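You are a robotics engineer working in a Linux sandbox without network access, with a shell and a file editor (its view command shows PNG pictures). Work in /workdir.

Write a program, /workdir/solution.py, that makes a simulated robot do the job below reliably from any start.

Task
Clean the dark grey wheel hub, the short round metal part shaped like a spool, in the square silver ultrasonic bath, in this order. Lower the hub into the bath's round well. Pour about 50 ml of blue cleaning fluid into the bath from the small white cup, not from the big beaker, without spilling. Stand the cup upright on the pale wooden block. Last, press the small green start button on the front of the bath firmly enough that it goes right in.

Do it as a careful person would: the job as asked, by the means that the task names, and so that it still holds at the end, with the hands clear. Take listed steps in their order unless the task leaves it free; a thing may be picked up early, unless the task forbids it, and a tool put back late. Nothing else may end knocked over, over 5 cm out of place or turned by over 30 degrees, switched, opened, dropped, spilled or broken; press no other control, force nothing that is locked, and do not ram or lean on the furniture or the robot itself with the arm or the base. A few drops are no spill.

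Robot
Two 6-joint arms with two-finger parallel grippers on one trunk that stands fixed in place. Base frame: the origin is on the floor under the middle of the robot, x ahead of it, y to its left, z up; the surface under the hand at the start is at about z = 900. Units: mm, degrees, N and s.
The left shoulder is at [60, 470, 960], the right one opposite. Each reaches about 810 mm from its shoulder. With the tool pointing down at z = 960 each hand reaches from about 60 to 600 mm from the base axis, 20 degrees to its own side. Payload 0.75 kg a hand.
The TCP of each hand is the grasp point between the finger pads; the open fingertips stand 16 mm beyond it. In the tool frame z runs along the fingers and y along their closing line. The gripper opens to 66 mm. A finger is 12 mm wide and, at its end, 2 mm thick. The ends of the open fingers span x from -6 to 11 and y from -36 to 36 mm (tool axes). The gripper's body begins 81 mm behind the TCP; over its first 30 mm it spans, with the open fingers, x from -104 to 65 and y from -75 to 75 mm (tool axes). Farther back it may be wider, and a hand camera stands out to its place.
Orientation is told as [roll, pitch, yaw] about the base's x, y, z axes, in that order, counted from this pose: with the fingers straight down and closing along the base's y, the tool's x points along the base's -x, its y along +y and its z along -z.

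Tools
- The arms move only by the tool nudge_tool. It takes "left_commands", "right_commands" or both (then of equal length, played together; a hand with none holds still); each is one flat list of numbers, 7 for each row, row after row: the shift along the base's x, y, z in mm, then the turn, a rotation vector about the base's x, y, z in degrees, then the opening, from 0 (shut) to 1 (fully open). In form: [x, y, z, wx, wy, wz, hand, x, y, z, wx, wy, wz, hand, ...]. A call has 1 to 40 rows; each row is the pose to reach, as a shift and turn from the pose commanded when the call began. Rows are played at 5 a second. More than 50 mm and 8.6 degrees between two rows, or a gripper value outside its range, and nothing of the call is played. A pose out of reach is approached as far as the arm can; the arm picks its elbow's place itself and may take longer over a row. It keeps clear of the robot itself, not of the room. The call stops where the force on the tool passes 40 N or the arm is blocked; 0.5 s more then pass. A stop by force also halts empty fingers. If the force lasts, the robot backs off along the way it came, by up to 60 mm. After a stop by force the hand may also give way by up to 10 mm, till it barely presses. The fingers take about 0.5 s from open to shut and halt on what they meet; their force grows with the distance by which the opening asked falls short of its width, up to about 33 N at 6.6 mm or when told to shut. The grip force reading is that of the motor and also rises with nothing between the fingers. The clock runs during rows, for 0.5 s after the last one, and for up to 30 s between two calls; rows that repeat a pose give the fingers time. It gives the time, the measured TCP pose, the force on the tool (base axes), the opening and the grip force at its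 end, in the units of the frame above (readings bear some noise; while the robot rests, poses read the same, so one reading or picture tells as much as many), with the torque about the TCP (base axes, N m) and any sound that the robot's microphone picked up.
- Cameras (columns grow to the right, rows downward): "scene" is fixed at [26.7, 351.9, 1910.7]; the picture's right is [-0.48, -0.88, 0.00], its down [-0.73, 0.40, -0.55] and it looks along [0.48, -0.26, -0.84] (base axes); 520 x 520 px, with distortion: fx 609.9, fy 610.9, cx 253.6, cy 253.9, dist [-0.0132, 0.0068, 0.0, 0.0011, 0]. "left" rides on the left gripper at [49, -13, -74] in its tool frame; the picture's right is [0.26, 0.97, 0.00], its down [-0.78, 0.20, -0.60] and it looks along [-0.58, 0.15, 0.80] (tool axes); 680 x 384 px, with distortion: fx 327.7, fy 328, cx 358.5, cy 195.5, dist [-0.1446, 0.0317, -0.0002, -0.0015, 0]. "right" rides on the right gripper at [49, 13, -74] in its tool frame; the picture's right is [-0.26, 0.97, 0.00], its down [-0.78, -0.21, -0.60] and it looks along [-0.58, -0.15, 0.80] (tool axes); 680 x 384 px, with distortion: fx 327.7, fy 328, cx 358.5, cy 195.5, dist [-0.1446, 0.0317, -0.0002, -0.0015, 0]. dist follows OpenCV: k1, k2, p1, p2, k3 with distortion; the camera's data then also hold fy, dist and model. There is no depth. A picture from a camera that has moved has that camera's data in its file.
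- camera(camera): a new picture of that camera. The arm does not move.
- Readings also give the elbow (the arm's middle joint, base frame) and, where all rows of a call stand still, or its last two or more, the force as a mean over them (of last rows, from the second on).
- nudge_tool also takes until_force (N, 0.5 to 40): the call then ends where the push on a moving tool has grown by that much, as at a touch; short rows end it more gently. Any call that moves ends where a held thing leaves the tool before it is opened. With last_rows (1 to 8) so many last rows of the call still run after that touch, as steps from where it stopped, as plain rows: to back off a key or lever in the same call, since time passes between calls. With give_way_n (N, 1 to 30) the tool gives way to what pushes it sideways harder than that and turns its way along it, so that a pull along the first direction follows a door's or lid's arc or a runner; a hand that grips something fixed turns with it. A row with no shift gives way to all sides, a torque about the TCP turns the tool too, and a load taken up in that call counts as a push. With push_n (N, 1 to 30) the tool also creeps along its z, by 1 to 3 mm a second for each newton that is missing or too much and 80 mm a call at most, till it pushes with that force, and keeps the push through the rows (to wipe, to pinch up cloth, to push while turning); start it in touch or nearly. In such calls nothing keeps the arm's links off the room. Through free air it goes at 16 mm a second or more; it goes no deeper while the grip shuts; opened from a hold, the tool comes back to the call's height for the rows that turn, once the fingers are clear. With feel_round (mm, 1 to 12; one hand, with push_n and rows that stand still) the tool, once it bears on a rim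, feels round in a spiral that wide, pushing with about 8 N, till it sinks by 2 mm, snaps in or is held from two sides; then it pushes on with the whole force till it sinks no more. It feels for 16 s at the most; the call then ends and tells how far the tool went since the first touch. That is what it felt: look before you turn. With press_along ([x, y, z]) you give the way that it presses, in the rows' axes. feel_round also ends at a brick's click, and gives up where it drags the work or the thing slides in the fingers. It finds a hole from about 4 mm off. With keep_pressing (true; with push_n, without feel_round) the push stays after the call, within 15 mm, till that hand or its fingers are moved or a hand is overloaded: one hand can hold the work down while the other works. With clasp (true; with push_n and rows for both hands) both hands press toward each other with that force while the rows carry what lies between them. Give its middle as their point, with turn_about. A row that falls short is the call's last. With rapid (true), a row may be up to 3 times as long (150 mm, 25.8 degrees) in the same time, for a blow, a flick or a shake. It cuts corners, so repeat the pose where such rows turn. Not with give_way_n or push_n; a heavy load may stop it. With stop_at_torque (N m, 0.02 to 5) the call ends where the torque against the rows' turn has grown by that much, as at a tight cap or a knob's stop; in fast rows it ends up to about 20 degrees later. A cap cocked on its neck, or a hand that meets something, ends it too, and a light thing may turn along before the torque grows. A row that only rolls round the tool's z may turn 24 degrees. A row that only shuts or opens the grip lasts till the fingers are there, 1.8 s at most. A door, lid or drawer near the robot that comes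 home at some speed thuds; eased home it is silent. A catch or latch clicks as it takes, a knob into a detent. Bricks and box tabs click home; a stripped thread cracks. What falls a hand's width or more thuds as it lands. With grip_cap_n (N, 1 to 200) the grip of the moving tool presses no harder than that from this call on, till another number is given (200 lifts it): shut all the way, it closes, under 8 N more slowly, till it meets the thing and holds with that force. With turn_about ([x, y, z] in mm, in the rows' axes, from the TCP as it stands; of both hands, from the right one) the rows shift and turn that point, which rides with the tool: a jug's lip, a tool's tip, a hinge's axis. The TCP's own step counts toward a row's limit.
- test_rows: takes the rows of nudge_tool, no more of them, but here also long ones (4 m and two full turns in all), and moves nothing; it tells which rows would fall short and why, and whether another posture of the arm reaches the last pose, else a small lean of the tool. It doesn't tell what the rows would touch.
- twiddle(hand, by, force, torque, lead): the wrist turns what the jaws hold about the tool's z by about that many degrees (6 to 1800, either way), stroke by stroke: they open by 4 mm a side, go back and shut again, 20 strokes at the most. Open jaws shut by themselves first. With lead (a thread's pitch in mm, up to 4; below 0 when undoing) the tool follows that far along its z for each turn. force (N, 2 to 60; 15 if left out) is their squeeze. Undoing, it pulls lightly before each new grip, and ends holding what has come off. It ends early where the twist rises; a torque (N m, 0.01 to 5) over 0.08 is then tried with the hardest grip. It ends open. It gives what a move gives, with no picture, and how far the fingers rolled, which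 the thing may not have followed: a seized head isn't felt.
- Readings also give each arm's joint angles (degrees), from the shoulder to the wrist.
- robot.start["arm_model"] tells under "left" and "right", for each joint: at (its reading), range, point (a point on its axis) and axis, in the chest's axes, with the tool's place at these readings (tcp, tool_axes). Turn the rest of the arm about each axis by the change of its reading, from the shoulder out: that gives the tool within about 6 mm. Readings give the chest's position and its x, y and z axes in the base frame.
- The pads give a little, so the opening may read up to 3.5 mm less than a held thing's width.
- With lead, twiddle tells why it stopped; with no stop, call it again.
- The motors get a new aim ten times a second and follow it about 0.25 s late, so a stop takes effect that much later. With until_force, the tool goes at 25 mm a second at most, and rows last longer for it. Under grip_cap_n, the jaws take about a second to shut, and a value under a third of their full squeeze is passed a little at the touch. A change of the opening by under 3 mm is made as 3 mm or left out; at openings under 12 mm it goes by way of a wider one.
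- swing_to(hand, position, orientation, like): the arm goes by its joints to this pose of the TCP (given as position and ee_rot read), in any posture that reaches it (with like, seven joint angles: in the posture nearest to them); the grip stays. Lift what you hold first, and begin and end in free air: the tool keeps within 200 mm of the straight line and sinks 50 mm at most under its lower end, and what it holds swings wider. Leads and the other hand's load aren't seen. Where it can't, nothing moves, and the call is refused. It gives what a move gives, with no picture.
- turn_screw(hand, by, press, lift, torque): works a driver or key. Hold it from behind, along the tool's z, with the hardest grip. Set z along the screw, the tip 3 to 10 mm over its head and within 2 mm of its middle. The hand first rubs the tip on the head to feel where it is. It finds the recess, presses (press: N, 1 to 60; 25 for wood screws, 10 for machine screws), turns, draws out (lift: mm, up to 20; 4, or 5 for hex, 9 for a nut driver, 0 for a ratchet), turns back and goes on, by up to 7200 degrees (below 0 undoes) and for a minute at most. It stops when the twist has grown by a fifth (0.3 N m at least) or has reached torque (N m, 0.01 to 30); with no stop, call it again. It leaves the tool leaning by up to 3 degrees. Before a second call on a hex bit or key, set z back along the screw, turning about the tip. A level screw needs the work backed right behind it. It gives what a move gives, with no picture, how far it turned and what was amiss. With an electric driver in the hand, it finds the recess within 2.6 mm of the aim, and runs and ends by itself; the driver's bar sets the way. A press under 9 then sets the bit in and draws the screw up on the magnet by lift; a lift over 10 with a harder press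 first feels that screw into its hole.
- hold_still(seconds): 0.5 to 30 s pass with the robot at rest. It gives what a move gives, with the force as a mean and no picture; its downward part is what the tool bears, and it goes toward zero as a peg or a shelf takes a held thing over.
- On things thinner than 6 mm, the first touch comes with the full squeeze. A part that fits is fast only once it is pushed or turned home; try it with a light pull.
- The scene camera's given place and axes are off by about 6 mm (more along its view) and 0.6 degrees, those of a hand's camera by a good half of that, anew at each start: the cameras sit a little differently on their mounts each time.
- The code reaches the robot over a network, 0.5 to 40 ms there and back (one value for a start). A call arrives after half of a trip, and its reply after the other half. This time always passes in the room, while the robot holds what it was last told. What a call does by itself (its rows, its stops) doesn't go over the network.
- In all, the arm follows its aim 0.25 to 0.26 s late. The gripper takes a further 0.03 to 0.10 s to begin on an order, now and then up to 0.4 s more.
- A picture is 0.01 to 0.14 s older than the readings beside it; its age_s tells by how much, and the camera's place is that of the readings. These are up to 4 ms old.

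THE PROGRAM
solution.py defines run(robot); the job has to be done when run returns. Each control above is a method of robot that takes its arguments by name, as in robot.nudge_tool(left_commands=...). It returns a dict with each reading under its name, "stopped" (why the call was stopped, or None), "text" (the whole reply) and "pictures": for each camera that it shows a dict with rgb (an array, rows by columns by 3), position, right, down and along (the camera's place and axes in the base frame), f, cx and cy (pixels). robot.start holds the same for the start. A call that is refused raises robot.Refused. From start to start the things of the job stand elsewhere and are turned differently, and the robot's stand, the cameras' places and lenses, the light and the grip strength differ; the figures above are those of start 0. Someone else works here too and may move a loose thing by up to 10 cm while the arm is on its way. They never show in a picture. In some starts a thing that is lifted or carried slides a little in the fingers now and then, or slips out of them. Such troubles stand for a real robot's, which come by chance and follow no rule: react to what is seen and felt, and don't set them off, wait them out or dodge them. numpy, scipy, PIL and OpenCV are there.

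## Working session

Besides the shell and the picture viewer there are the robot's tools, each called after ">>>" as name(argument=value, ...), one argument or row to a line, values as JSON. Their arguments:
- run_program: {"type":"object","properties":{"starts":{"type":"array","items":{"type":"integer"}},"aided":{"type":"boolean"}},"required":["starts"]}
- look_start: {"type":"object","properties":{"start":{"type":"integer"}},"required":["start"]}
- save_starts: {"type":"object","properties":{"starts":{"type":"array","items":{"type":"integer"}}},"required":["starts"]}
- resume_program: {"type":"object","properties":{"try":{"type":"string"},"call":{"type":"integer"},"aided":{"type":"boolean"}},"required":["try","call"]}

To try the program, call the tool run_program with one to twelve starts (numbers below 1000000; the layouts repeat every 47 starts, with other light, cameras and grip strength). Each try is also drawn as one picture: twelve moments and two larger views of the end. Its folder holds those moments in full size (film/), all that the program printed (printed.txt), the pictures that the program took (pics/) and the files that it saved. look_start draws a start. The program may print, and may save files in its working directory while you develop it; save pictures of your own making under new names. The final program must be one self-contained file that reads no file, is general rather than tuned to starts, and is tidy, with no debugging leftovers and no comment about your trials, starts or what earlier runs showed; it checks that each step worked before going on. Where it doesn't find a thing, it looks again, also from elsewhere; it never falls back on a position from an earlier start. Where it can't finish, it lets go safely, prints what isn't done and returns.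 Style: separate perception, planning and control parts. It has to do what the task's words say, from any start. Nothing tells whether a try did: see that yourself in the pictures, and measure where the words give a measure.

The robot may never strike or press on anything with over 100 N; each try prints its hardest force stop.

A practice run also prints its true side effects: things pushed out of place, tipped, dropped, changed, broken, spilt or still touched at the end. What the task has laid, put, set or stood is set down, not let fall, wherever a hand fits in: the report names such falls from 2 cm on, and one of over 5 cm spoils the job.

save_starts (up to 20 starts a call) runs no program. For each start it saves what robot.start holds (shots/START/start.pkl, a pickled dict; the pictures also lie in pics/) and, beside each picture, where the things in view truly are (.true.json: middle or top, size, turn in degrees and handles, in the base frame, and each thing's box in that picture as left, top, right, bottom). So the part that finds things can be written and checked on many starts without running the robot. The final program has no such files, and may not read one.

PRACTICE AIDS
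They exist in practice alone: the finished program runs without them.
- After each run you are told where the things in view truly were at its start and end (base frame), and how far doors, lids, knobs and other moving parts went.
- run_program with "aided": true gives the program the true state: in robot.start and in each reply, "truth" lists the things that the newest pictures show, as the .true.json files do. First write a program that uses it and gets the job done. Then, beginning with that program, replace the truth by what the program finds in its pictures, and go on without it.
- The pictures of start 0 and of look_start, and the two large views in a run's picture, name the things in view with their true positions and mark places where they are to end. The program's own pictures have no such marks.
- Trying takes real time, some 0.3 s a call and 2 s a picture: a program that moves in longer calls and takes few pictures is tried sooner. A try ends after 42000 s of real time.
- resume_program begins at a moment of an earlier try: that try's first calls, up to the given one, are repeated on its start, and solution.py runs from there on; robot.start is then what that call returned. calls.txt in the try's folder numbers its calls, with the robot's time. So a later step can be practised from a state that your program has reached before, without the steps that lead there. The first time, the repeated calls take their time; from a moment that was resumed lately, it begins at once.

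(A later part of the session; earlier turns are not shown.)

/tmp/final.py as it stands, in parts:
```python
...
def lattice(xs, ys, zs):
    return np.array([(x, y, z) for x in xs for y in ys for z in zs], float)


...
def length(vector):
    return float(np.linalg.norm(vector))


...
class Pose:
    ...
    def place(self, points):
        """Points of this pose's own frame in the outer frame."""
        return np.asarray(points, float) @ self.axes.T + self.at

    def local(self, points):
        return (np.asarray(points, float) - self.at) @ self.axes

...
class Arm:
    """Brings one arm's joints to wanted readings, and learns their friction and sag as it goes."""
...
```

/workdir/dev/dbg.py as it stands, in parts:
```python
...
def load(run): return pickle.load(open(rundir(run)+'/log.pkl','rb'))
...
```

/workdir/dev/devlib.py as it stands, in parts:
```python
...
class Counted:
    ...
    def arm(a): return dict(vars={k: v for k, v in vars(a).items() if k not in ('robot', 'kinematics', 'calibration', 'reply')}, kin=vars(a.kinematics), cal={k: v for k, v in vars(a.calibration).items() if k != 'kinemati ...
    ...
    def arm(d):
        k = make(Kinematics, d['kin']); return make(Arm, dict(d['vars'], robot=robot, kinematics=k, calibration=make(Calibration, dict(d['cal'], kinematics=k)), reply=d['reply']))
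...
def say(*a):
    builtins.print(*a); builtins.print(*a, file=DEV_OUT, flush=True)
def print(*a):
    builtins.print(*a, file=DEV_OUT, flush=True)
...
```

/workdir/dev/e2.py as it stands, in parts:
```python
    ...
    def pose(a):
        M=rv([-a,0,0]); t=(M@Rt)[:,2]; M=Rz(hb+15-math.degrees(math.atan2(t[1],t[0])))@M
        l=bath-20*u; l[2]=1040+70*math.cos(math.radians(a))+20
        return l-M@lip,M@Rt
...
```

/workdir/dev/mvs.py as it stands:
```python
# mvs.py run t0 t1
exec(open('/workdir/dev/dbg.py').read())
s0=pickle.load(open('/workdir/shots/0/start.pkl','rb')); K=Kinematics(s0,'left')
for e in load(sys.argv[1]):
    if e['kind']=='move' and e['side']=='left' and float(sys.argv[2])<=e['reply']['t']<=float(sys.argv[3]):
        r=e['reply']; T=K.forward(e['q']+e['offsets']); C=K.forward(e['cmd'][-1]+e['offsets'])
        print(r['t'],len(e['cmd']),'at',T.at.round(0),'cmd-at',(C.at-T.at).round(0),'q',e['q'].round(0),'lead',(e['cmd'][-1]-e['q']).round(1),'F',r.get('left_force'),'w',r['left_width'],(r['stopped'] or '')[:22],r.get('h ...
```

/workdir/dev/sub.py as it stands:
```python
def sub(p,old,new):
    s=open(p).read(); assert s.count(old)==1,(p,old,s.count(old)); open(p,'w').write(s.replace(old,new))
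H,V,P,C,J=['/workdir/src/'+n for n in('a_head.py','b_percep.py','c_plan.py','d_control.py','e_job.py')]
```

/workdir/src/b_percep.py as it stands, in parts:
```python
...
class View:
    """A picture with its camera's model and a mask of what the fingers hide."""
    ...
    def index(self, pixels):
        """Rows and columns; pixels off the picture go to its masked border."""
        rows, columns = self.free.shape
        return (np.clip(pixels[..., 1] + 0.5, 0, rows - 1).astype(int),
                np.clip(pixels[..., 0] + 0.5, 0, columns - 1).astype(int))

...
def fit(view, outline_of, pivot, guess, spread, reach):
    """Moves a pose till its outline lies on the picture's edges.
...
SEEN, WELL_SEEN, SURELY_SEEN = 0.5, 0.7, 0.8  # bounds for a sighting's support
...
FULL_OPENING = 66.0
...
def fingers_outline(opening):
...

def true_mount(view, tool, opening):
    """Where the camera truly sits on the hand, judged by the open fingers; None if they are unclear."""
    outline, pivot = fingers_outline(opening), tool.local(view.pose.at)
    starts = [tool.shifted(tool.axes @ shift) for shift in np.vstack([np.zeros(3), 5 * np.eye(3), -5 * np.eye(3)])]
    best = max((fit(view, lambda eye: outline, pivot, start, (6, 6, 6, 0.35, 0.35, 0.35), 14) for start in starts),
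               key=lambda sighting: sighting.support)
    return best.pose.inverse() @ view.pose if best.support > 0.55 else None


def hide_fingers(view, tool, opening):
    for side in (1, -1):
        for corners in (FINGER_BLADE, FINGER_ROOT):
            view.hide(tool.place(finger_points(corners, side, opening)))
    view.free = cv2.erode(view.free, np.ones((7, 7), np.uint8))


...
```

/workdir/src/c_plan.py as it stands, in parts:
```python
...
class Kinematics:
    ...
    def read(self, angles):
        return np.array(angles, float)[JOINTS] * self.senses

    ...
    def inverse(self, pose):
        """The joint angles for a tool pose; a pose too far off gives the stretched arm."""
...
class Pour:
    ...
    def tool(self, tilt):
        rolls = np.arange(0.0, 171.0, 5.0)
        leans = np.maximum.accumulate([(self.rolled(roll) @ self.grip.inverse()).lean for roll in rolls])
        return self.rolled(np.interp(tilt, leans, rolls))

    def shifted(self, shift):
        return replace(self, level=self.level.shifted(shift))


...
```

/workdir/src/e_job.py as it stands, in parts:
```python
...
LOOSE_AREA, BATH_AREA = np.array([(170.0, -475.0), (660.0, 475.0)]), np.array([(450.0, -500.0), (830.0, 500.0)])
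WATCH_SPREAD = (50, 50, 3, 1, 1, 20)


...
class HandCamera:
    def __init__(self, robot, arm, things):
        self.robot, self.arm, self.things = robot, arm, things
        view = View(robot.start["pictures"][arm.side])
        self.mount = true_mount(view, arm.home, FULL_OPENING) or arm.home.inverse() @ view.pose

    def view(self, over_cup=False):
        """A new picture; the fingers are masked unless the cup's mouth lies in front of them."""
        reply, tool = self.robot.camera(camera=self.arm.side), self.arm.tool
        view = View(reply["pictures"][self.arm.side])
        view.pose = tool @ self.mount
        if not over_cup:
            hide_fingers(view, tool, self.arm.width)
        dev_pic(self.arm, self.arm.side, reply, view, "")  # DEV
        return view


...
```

View /workdir/viz/a.png

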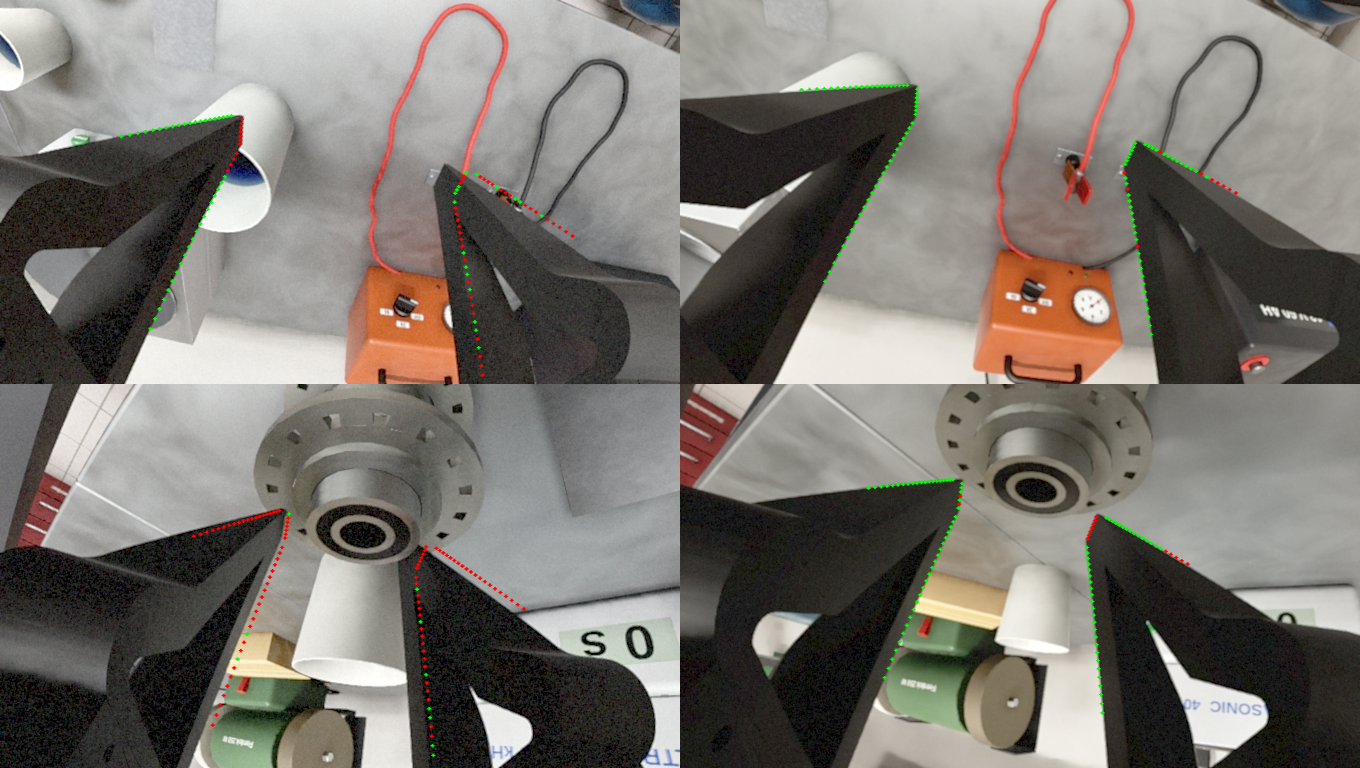

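```bash
cd /workdir && cat > /tmp/e.py <<'E'
exec(open('/workdir/dev/sub.py').read())
s=open(V).read(); a=s.index('def true_mount'); b=s.index('def hide_fingers')
s=s[:a]+'''def locate_fingers(view, tool):
    """A sighting of the tool by its open fingers, which tells where the camera truly sits on the hand."""
    outline, pivot, steps = fingers_outline(FULL_OPENING), tool.local(view.pose.at), (-9, -3, 3, 9)

    def fitted(guess):
        return fit(view, lambda eye: outline, pivot, guess, (6, 6, 6, 0.35, 0.35, 0.35), 14)

    return max((fitted(tool.shifted(shift)) for shift in lattice(steps, steps, steps)), key=lambda sighting: sighting.support)


'''+s[b:]
open(V,'w').write(s)
sub(J,'''        self.mount = true_mount(view, arm.home, FULL_OPENING) or arm.home.inverse() @ view.pose
''','''        self.mount, self.mount_support = arm.home.inverse() @ view.pose, SEEN
        self.adjust(view, arm.home)

    def adjust(self, view, tool):
        """Corrects the camera's place on the hand, till a picture has clearly borne it out."""
        if self.mount_support < MOUNT_SEEN and self.arm.width > FULL_OPENING - 1:
            fingers = locate_fingers(view, tool)
            say("MOUNT", self.arm.side, round(fingers.support, 2)) if fingers.support < MOUNT_SEEN else None  # DEV
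            if fingers.support > self.mount_support:
                self.mount, self.mount_support = fingers.pose.inverse() @ view.pose, fingers.support
                view.pose = tool @ self.mount
''')
sub(J,'''        view.pose = tool @ self.mount
        if not over_cup:''','''        view.pose = tool @ self.mount
        self.adjust(view, tool)
        if not over_cup:''')
sub(J,"WATCH_SPREAD = (50, 50, 3, 1, 1, 20)\n","WATCH_SPREAD, MOUNT_SEEN = (50, 50, 3, 1, 1, 20), 0.85\n")
E
python3 /tmp/e.py; nproc; cat > /tmp/a.py <<'E'
exec(open('/workdir/dev/dbg.py').read())
class R:
    def __init__(s,st): s.start=st
side=sys.argv[1]; rng=np.random.default_rng(1); o=[];D=[];t0=time.time();n=0
for d in sorted(glob.glob('shots/*'),key=lambda d:int(d[6:])):
    s=pickle.load(open(d+'/start.pkl','rb')); A=Arm(R(s),side); v=View(s['pictures'][side])
    b=locate_fingers(v,A.home); m=b.pose.inverse()@v.pose; nom=A.home.inverse()@v.pose; D.append(m.at-nom.at)
    tip=b.pose.place([0,0,16]); T=Pose(A.home.at+(b.pose.place(nom.at)-v.pose.at)+rng.normal(0,4.5,3),A.home.axes)
    c=locate_fingers(v,T); e=length(c.pose.place([0,0,16])-tip); n+=2
    if b.support<.88 or e>1.0 or d[6:] in('941','32'): o.append('%s %.2f %s again %.2f %.1f'%(d[6:],b.support,(m.at-nom.at).round(0).astype(int),c.support,e))
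print(side,'; '.join(o),'\n sd',np.std(D,0).round(1),np.mean(D,0).round(1),'s/fit %.1f'%((time.time()-t0)/n))
E
python3 /tmp/a.py left & python3 /tmp/a.py right; wait
```

```text
2
right 32 1.00 [ 2  3 -4] again 1.00 0.0; 941 0.97 [ 0 -2 -3] again 0.97 0.0 
 sd [3.2 2.2 3.7] [-0.   1.8 -2.1] s/fit 0.6
left 2 0.87 [-4 -3  2] again 0.87 0.1; 25 0.87 [4 1 1] again 0.87 0.0; 32 0.97 [-6  3  9] again 0.97 0.1; 941 0.94 [ 7  4 -4] again 0.94 0.0 
 sd [2.8 2.2 3.6] [ 0.1 -0.   0.3] s/fit 0.6
```

```bash
cd /workdir && grep -h "^PRESS" runs/02[5-9]_*/out.txt runs/03*/out.txt | awk '{$1="";print}' | sed 's/True.*//;s/False.*/F/' | tr '\n' ' '; echo; python3 dev/mvs.py 36.944 110 120;  python3 dev/mvs.py 36.940 154 162; python3 dev/mvs.py 36.947 116 125; tail -8 runs/036_start944/out.txt | cut -c1-160
```

```text
 7.0 [ 1. -5.7 -1.6] ['click'] [-18.8, 13.4, 0.8] t 127.0  7.0 [ 2.1 -4.8 -2.8] ['click'] [-18.9, 9.9, 0.5] t 128.8  7.0 [ 1.3 -3.3 -6.2] ['click'] [-18.5, 10.9, 2.6] t 140.3  7.0 [ 2.2 -2.1 -6.6] ['click'] [-17.7, 13.6, 1.7] t 135.1  7.0 [ 1.5 -6. -0.6] ['click'] [-18.3, 15.0, 0.5] t 132.5  7.0 [ 1.8 -3.3 -3.1] ['click'] [-20.4, 14.1, 1.7] t 120.0  7.0 [ 2. -6.7 -4.2] ['click'] [-20.7, 10.9, 2.6] t 139.2  7.0 [ 1.1 -4. -1.3] ['click'] [-14.8, 11.4, 0.7] t 115.1  7.0 [ 2.8 -4.6 -2.3] ['click'] [-15.4, 10.0, 0.6] t 105.3  7.0 [ 3.6 -2.1 -5.4] ['click'] [-18.8, 11.4, 1.5] t 126.6  7.0 [ 1.7 -7.2 -2.9] ['click'] [-20.8, 15.9, 0.9] t 126.0  7.0 [ 3.1 -4.2 -4.6] ['click'] [-19.7, 11.5, 0.8] t 109.0  7.0 [ 1. -2.6 -4.3] ['click'] [-19.5, 11.2, 1.2] t 111.6  7.0 [ 3.8 -2.6 -6.2] ['click'] [-21.8, 11.7, 2.2] t 142.4  7.0 [ 0.9 -3.7 -1.6] ['click'] [-13.3, 14.3, 1.2] t 123.4  7.0 [ 6.2 -4.3 -1.9] ['click'] [-16.5, 5.2, 4.6] t 119.8  7.0 [ 1.8 -2.9 -3.2] ['click'] [-19.2, 16.8,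 0.7] t 134.2  7.0 [ 4.6 -4.5 -5. ] ['click'] [-21.1, 8.1, 1.8] t 106.5  7.0 [ 0.7 -2.9 -6.1] ['click'] [-15.4, 10.9, 0.5] t 115.5  7.0 [ 2.3 -1.3 -7.1] ['click'] [-20.5, 10.6, 1.9] t 125.0  7.0 [ 1.8 0. -1.7] ['click'] [-13.2, 13.1, 0.7] t 121.5  7.0 [ 6.3 -1.7 -1.2] ['None'] [-14.7, 13.6, 1.8] t 124.2  11.0 [ 8.6 -3.3 -2.4] ['None', 'click'] [-18.7, 15.3, 1.8] t 125.1  7.0 [ 1.4 -5.2 -4.9] ['click'] [-13.2, 10.9, 1.6] t 116.1  7.0 [ 1.9 -1.2 -7.1]   7.0 [ 0.7 -2.8 -2.1]   7.0 [ 2.7 -3.8 -5.9]   7.0 [ 1.5 -2.5 -5.8]   7.0 [ 1.8 -3. -3.1]   7.0 [ 1.6 -4.4 -6. ]   0 [ 4.6 -1.9 -2.2]   0 [ 1.2 -4.6 -6.2]   0 [ 1.3 -2.4 -4.9]   0 [ 5.4 -0.2 -2.2] F  1 [ 8.5 -2.2 -3.6]   0 [ 2.9 -4.3 -5.3]   0 [ 2.6 -4. -3.3]   0 [ 2.7 -4. -3.4]   0 [ 1.6 -4.2 -3.1]   0 [ 4. -6.4 -2.2]   0 [ 3.1 -3.5 -3.8]   0 [ 3.6 -2.1 -4.8]   0 [0.4 7.4 7.3]   0 [ 2. -5.6 -0.8]   0 [ 3.1 -2.6 -5.5]   0 [0.3 5.5 7.6]   0 [0.3 5.2 0. ]   0 [-0.6 6.4 7.9]   0 [ 3.5 -0.5 -7.2]   0 [ 3.6 -3.1 -5.6]   0 [ 3.5 -3.6 -4.5]   0 [ 1.7 -9.2 3.1]   0 [ 2.2 -4. -2.9]   0 [ 1.6 -6.3 -5. ]   0 [ 1.8 -0.6 -4.4]   0 [ 2.4 -4.6 -0.1]   0 [ 1.2 -3.9 -1.9]   0 [ 3.8 -4.5 -2. ]  
113.0 24 at [451.  90. 967.] cmd-at [ 1. -1.  4.] q [-59.  23.  94.  66.  52. -97.] lead [-0.1 -0.1 -0.3  0.4  0.1 -0. ] F [0.4, -2.0, 5.5] w 66.0  
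115.4 7 at [505.  81. 950.] cmd-at [10.  3. 12.] q [-54.  30.  85.  65.  47. -92.] lead [ 1.  -0.3 -1.2  0.4 -0.3  0.3] F [-17.8, 13.7, 1.1] w 0.0  click
117.3 7 at [ 460.   90. 1057.] cmd-at [-3. -1. 27.] q [-58.  18.  84.  56.  58. -80.] lead [-0.4 -2.  -1.4 -0.1  0.4  0.5] F [2.2, 1.5, -8.3] w 0.0  
155.9 15 at [549. 266. 970.] cmd-at [0. 1. 2.] q [-32.  14. 108.  72.  29. -92.] lead [ 0.  -0.2  0.2  0.7 -0.  -0.6] F [1.6, -2.7, 5.5] w 65.8  
158.6 8 at [603. 248. 941.] cmd-at [ 6. -1. 13.] q [-31.  25.  95.  68.  29. -85.] lead [ 0.2 -0.4 -1.2  0.3 -0.   0.1] F [-22.7, 12.1, 1.6] w 0.0  click
160.5 7 at [ 556.  264. 1050.] cmd-at [-1.  1. 27.] q [-32.   8.  99.  50.  36. -65.] lead [ 0.  -2.2 -0.8 -0.2 -0.   0.5] F [0.8, 0.8, -9.3] w 0.0  
119.0 21 at [462. 115. 978.] cmd-at [ 0. -1.  2.] q [-56.  19.  99.  73.  45. -97.] lead [ 0.1 -0.3  0.2  0.4 -0.7 -0.1] F [1.3, -1.5, 4.9] w 66.1  
121.5 7 at [513. 104. 940.] cmd-at [ 8.  2. 12.] q [-51.  28.  91.  73.  38. -93.] lead [ 0.7 -0.5 -1.1  0.3  0.1  0.4] F [-17.5, 13.1, 2.0] w 0.0  click
123.5 7 at [ 466.  108. 1043.] cmd-at [-1.  3. 25.] q [-55.  15.  90.  61.  49. -79.] lead [ 0.  -2.5  0.   0.8 -0.2 -0.6] F [-0.1, 0.4, -7.8] w 0.0  
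 p35 right block check at [ 484.2 -151.2  899.9] lean 0.0 sup 0.79 view 0.84 true [476.0, -155.0, 917.0] err [ 8.  4. -0.]
  lower 10.0 [ 2.8 -3.8 -0.7] 105.5
 p36 right cup stands at [ 481.  -147.2  936.4] lean 1.2 sup 0.90 view 1.00 true [474.0, -149.0, 969.0] err [7. 2. 2.]
 p37 left bath  at [624.4 152.9 894.7] lean 2.8 sup 0.92 view 0.76 true [616.0, 150.0, 970.0] err [ 8.  3. -5.]
     offsets [-0.   0.1 -0.3  1.5 -1.  -2.7] now [627.9 157.5 902.1] 1.4 doubt [0.9 0.8 1.1 0.2 0.7 0.5]
PRESS 0 [ 1.7 -9.2  3.1] True [-17.8, 13.7, 1.1] t 115.4
Done: hub in the well, 44 ml poured, cup on the block, start button pressed.
DONE t 117.3
```

```bash
cd /workdir && for f in $(grep -l "SETBACK.*left the tool" runs/*/out.txt); do echo "== $f"; grep -E "^width|  grip |SETBACK|low way" $f | grep -B3 "SETBACK.*left the tool" | sed 's/(left hand).*//; s/np.float64//g' | cut -c1-100; done
```

```text
== runs/017_start1/out.txt
SETBACK 50.6 the arm is blocked
width 30.2 32.8
     grip [ 4.  -4.1 63.8] tilt 25.8 width 29.2 t 87.7
SETBACK 91.3 stopped in row 8 
== runs/021_start4/out.txt
width 30.8 32.8
     grip [-0.6  1.1 63.5] tilt 30.8 width 30.8 t 26.6 pinch 9.26829268292683
SETBACK 29.7 stopped in row 6 
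== runs/022_start9/out.txt
width 31.0 22.0
SETBACK 29.8 stopped in row 4 
== runs/024_start27/out.txt
width 31.2 21.2
     grip [-1.8  4.6 63.6] tilt 40.6 width 31.2 t 53.9 pinch 8.048780487804878
  low way [array([504.,  71., 989.])]
SETBACK 57.1 stopped in row 6 
== runs/025_start12/out.txt
     grip [-2.1  2.6 63.9] tilt 35.4 width 29.0 t 42.0 pinch 8.292682926829269
  low way [array([494., 206., 991.])]
     grip [-2.3  2.8 70.5] tilt 36.0 width 28.8 t 45.1 pinch 1.707317073170732
SETBACK 49.6 stopped in row 11 
== runs/028_start39/out.txt
     grip [-2.6  1.6 63.7] tilt 35.0 width 30.8 t 89.7 pinch 8.536585365853659
  low way [array([505., 193., 985.])]
     grip [-2.6  1.5 63.7] tilt 34.8 width 30.8 t 90.9 pinch 8.536585365853659
SETBACK 93.8 stopped in row 3 
== runs/030_start110/out.txt
  low way [array([515., 318., 991.])]
     grip [-1.1  1.1 64.4] tilt 35.8 width 29.3 t 40.5 pinch 7.804878048780488
     grip [-1.   0.9 70.3] tilt 35.5 width 29.0 t 43.6 pinch 1.951219512195122
SETBACK 47.5 stopped in row 7 
== runs/036_start950/out.txt
width 29.1 27.1
SETBACK 43.4 stopped in row 4 
```

```bash
cd /workdir; ls; ls src dev; wc -l src/*.py; cat dev/build.py; cat dev/sub.py
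```

```text
dev
old
pics
runs
shots
solution.py
src
start0
tab.py
viz
dev:
base.py
build.py
cal_bath.py
cupgrips.py
dbg.py
devlib.py
dry.py
e1.py
e2.py
e3.py
false.py
far.py
fine.py
fits.py
fl.py
fl2.py
force.py
force_lying.py
force_regrip.py
fric.py
gap.py
held.py
hubgrips.py
hubwidth.py
kchk.py
kin.py
leads.py
m1.py
m2.py
m3.py
m4.py
m5.py
mk.sh
mont.py
mv.py
mvs.py
rows.py
scn.py
show.py
slides.py
sub.py
t2.py
t3.py
t_change.py
t_held.py
t_held2.py
t_hubheld.py
t_look.py
t_low.py
t_near.py
t_near2.py
t_plan.py
t_pour.py
t_press.py
t_scene.py
t_well.py
top.py
track.py
vis.py
x_calm.py
x_hub.py
x_ik.py
x_pour.py
x_press.py
x_stop.py
x_watch.py
zoom.py

src:
a_head.py
b_percep.py
c_plan.py
d_control.py
e_job.py
   120 src/a_head.py
   528 src/b_percep.py
   579 src/c_plan.py
   243 src/d_control.py
   580 src/e_job.py
  2050 total
import sys,glob,base64,pickle
# usage: build.py [final] [extra.py ...] [ckpt.pkl]
args=sys.argv[1:]; final='final' in args
parts=[open(f).read() for f in sorted(glob.glob('/workdir/src/*.py'))]
if final:
    text='\n\n'.join(parts); text=''.join(l for l in text.splitlines(True) if '# DEV' not in l)
else:
    text='\n\n'.join(parts+[open('/workdir/dev/devlib.py').read()]+[open(a).read() for a in args if a.endswith('.py')])
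    ck=[a for a in args if a.endswith('.pkl')]
    if ck:
        b=open(ck[0],'rb').read(); print('call',pickle.loads(b)['calls'])
        text+='\ndef run(robot):\n    resumed(dev_restore(robot,%r))\n'%base64.b64encode(b).decode()
    text+='''
_run = run
def run(robot):
    try: _run(Counted(robot))
    finally: dev_dump()
'''
open('/workdir/solution.py','w').write(text)
compile(text,'solution.py','exec')
def sub(p,old,new):
    s=open(p).read(); assert s.count(old)==1,(p,old,s.count(old)); open(p,'w').write(s.replace(old,new))
H,V,P,C,J=['/workdir/src/'+n for n in('a_head.py','b_percep.py','c_plan.py','d_control.py','e_job.py')]
```

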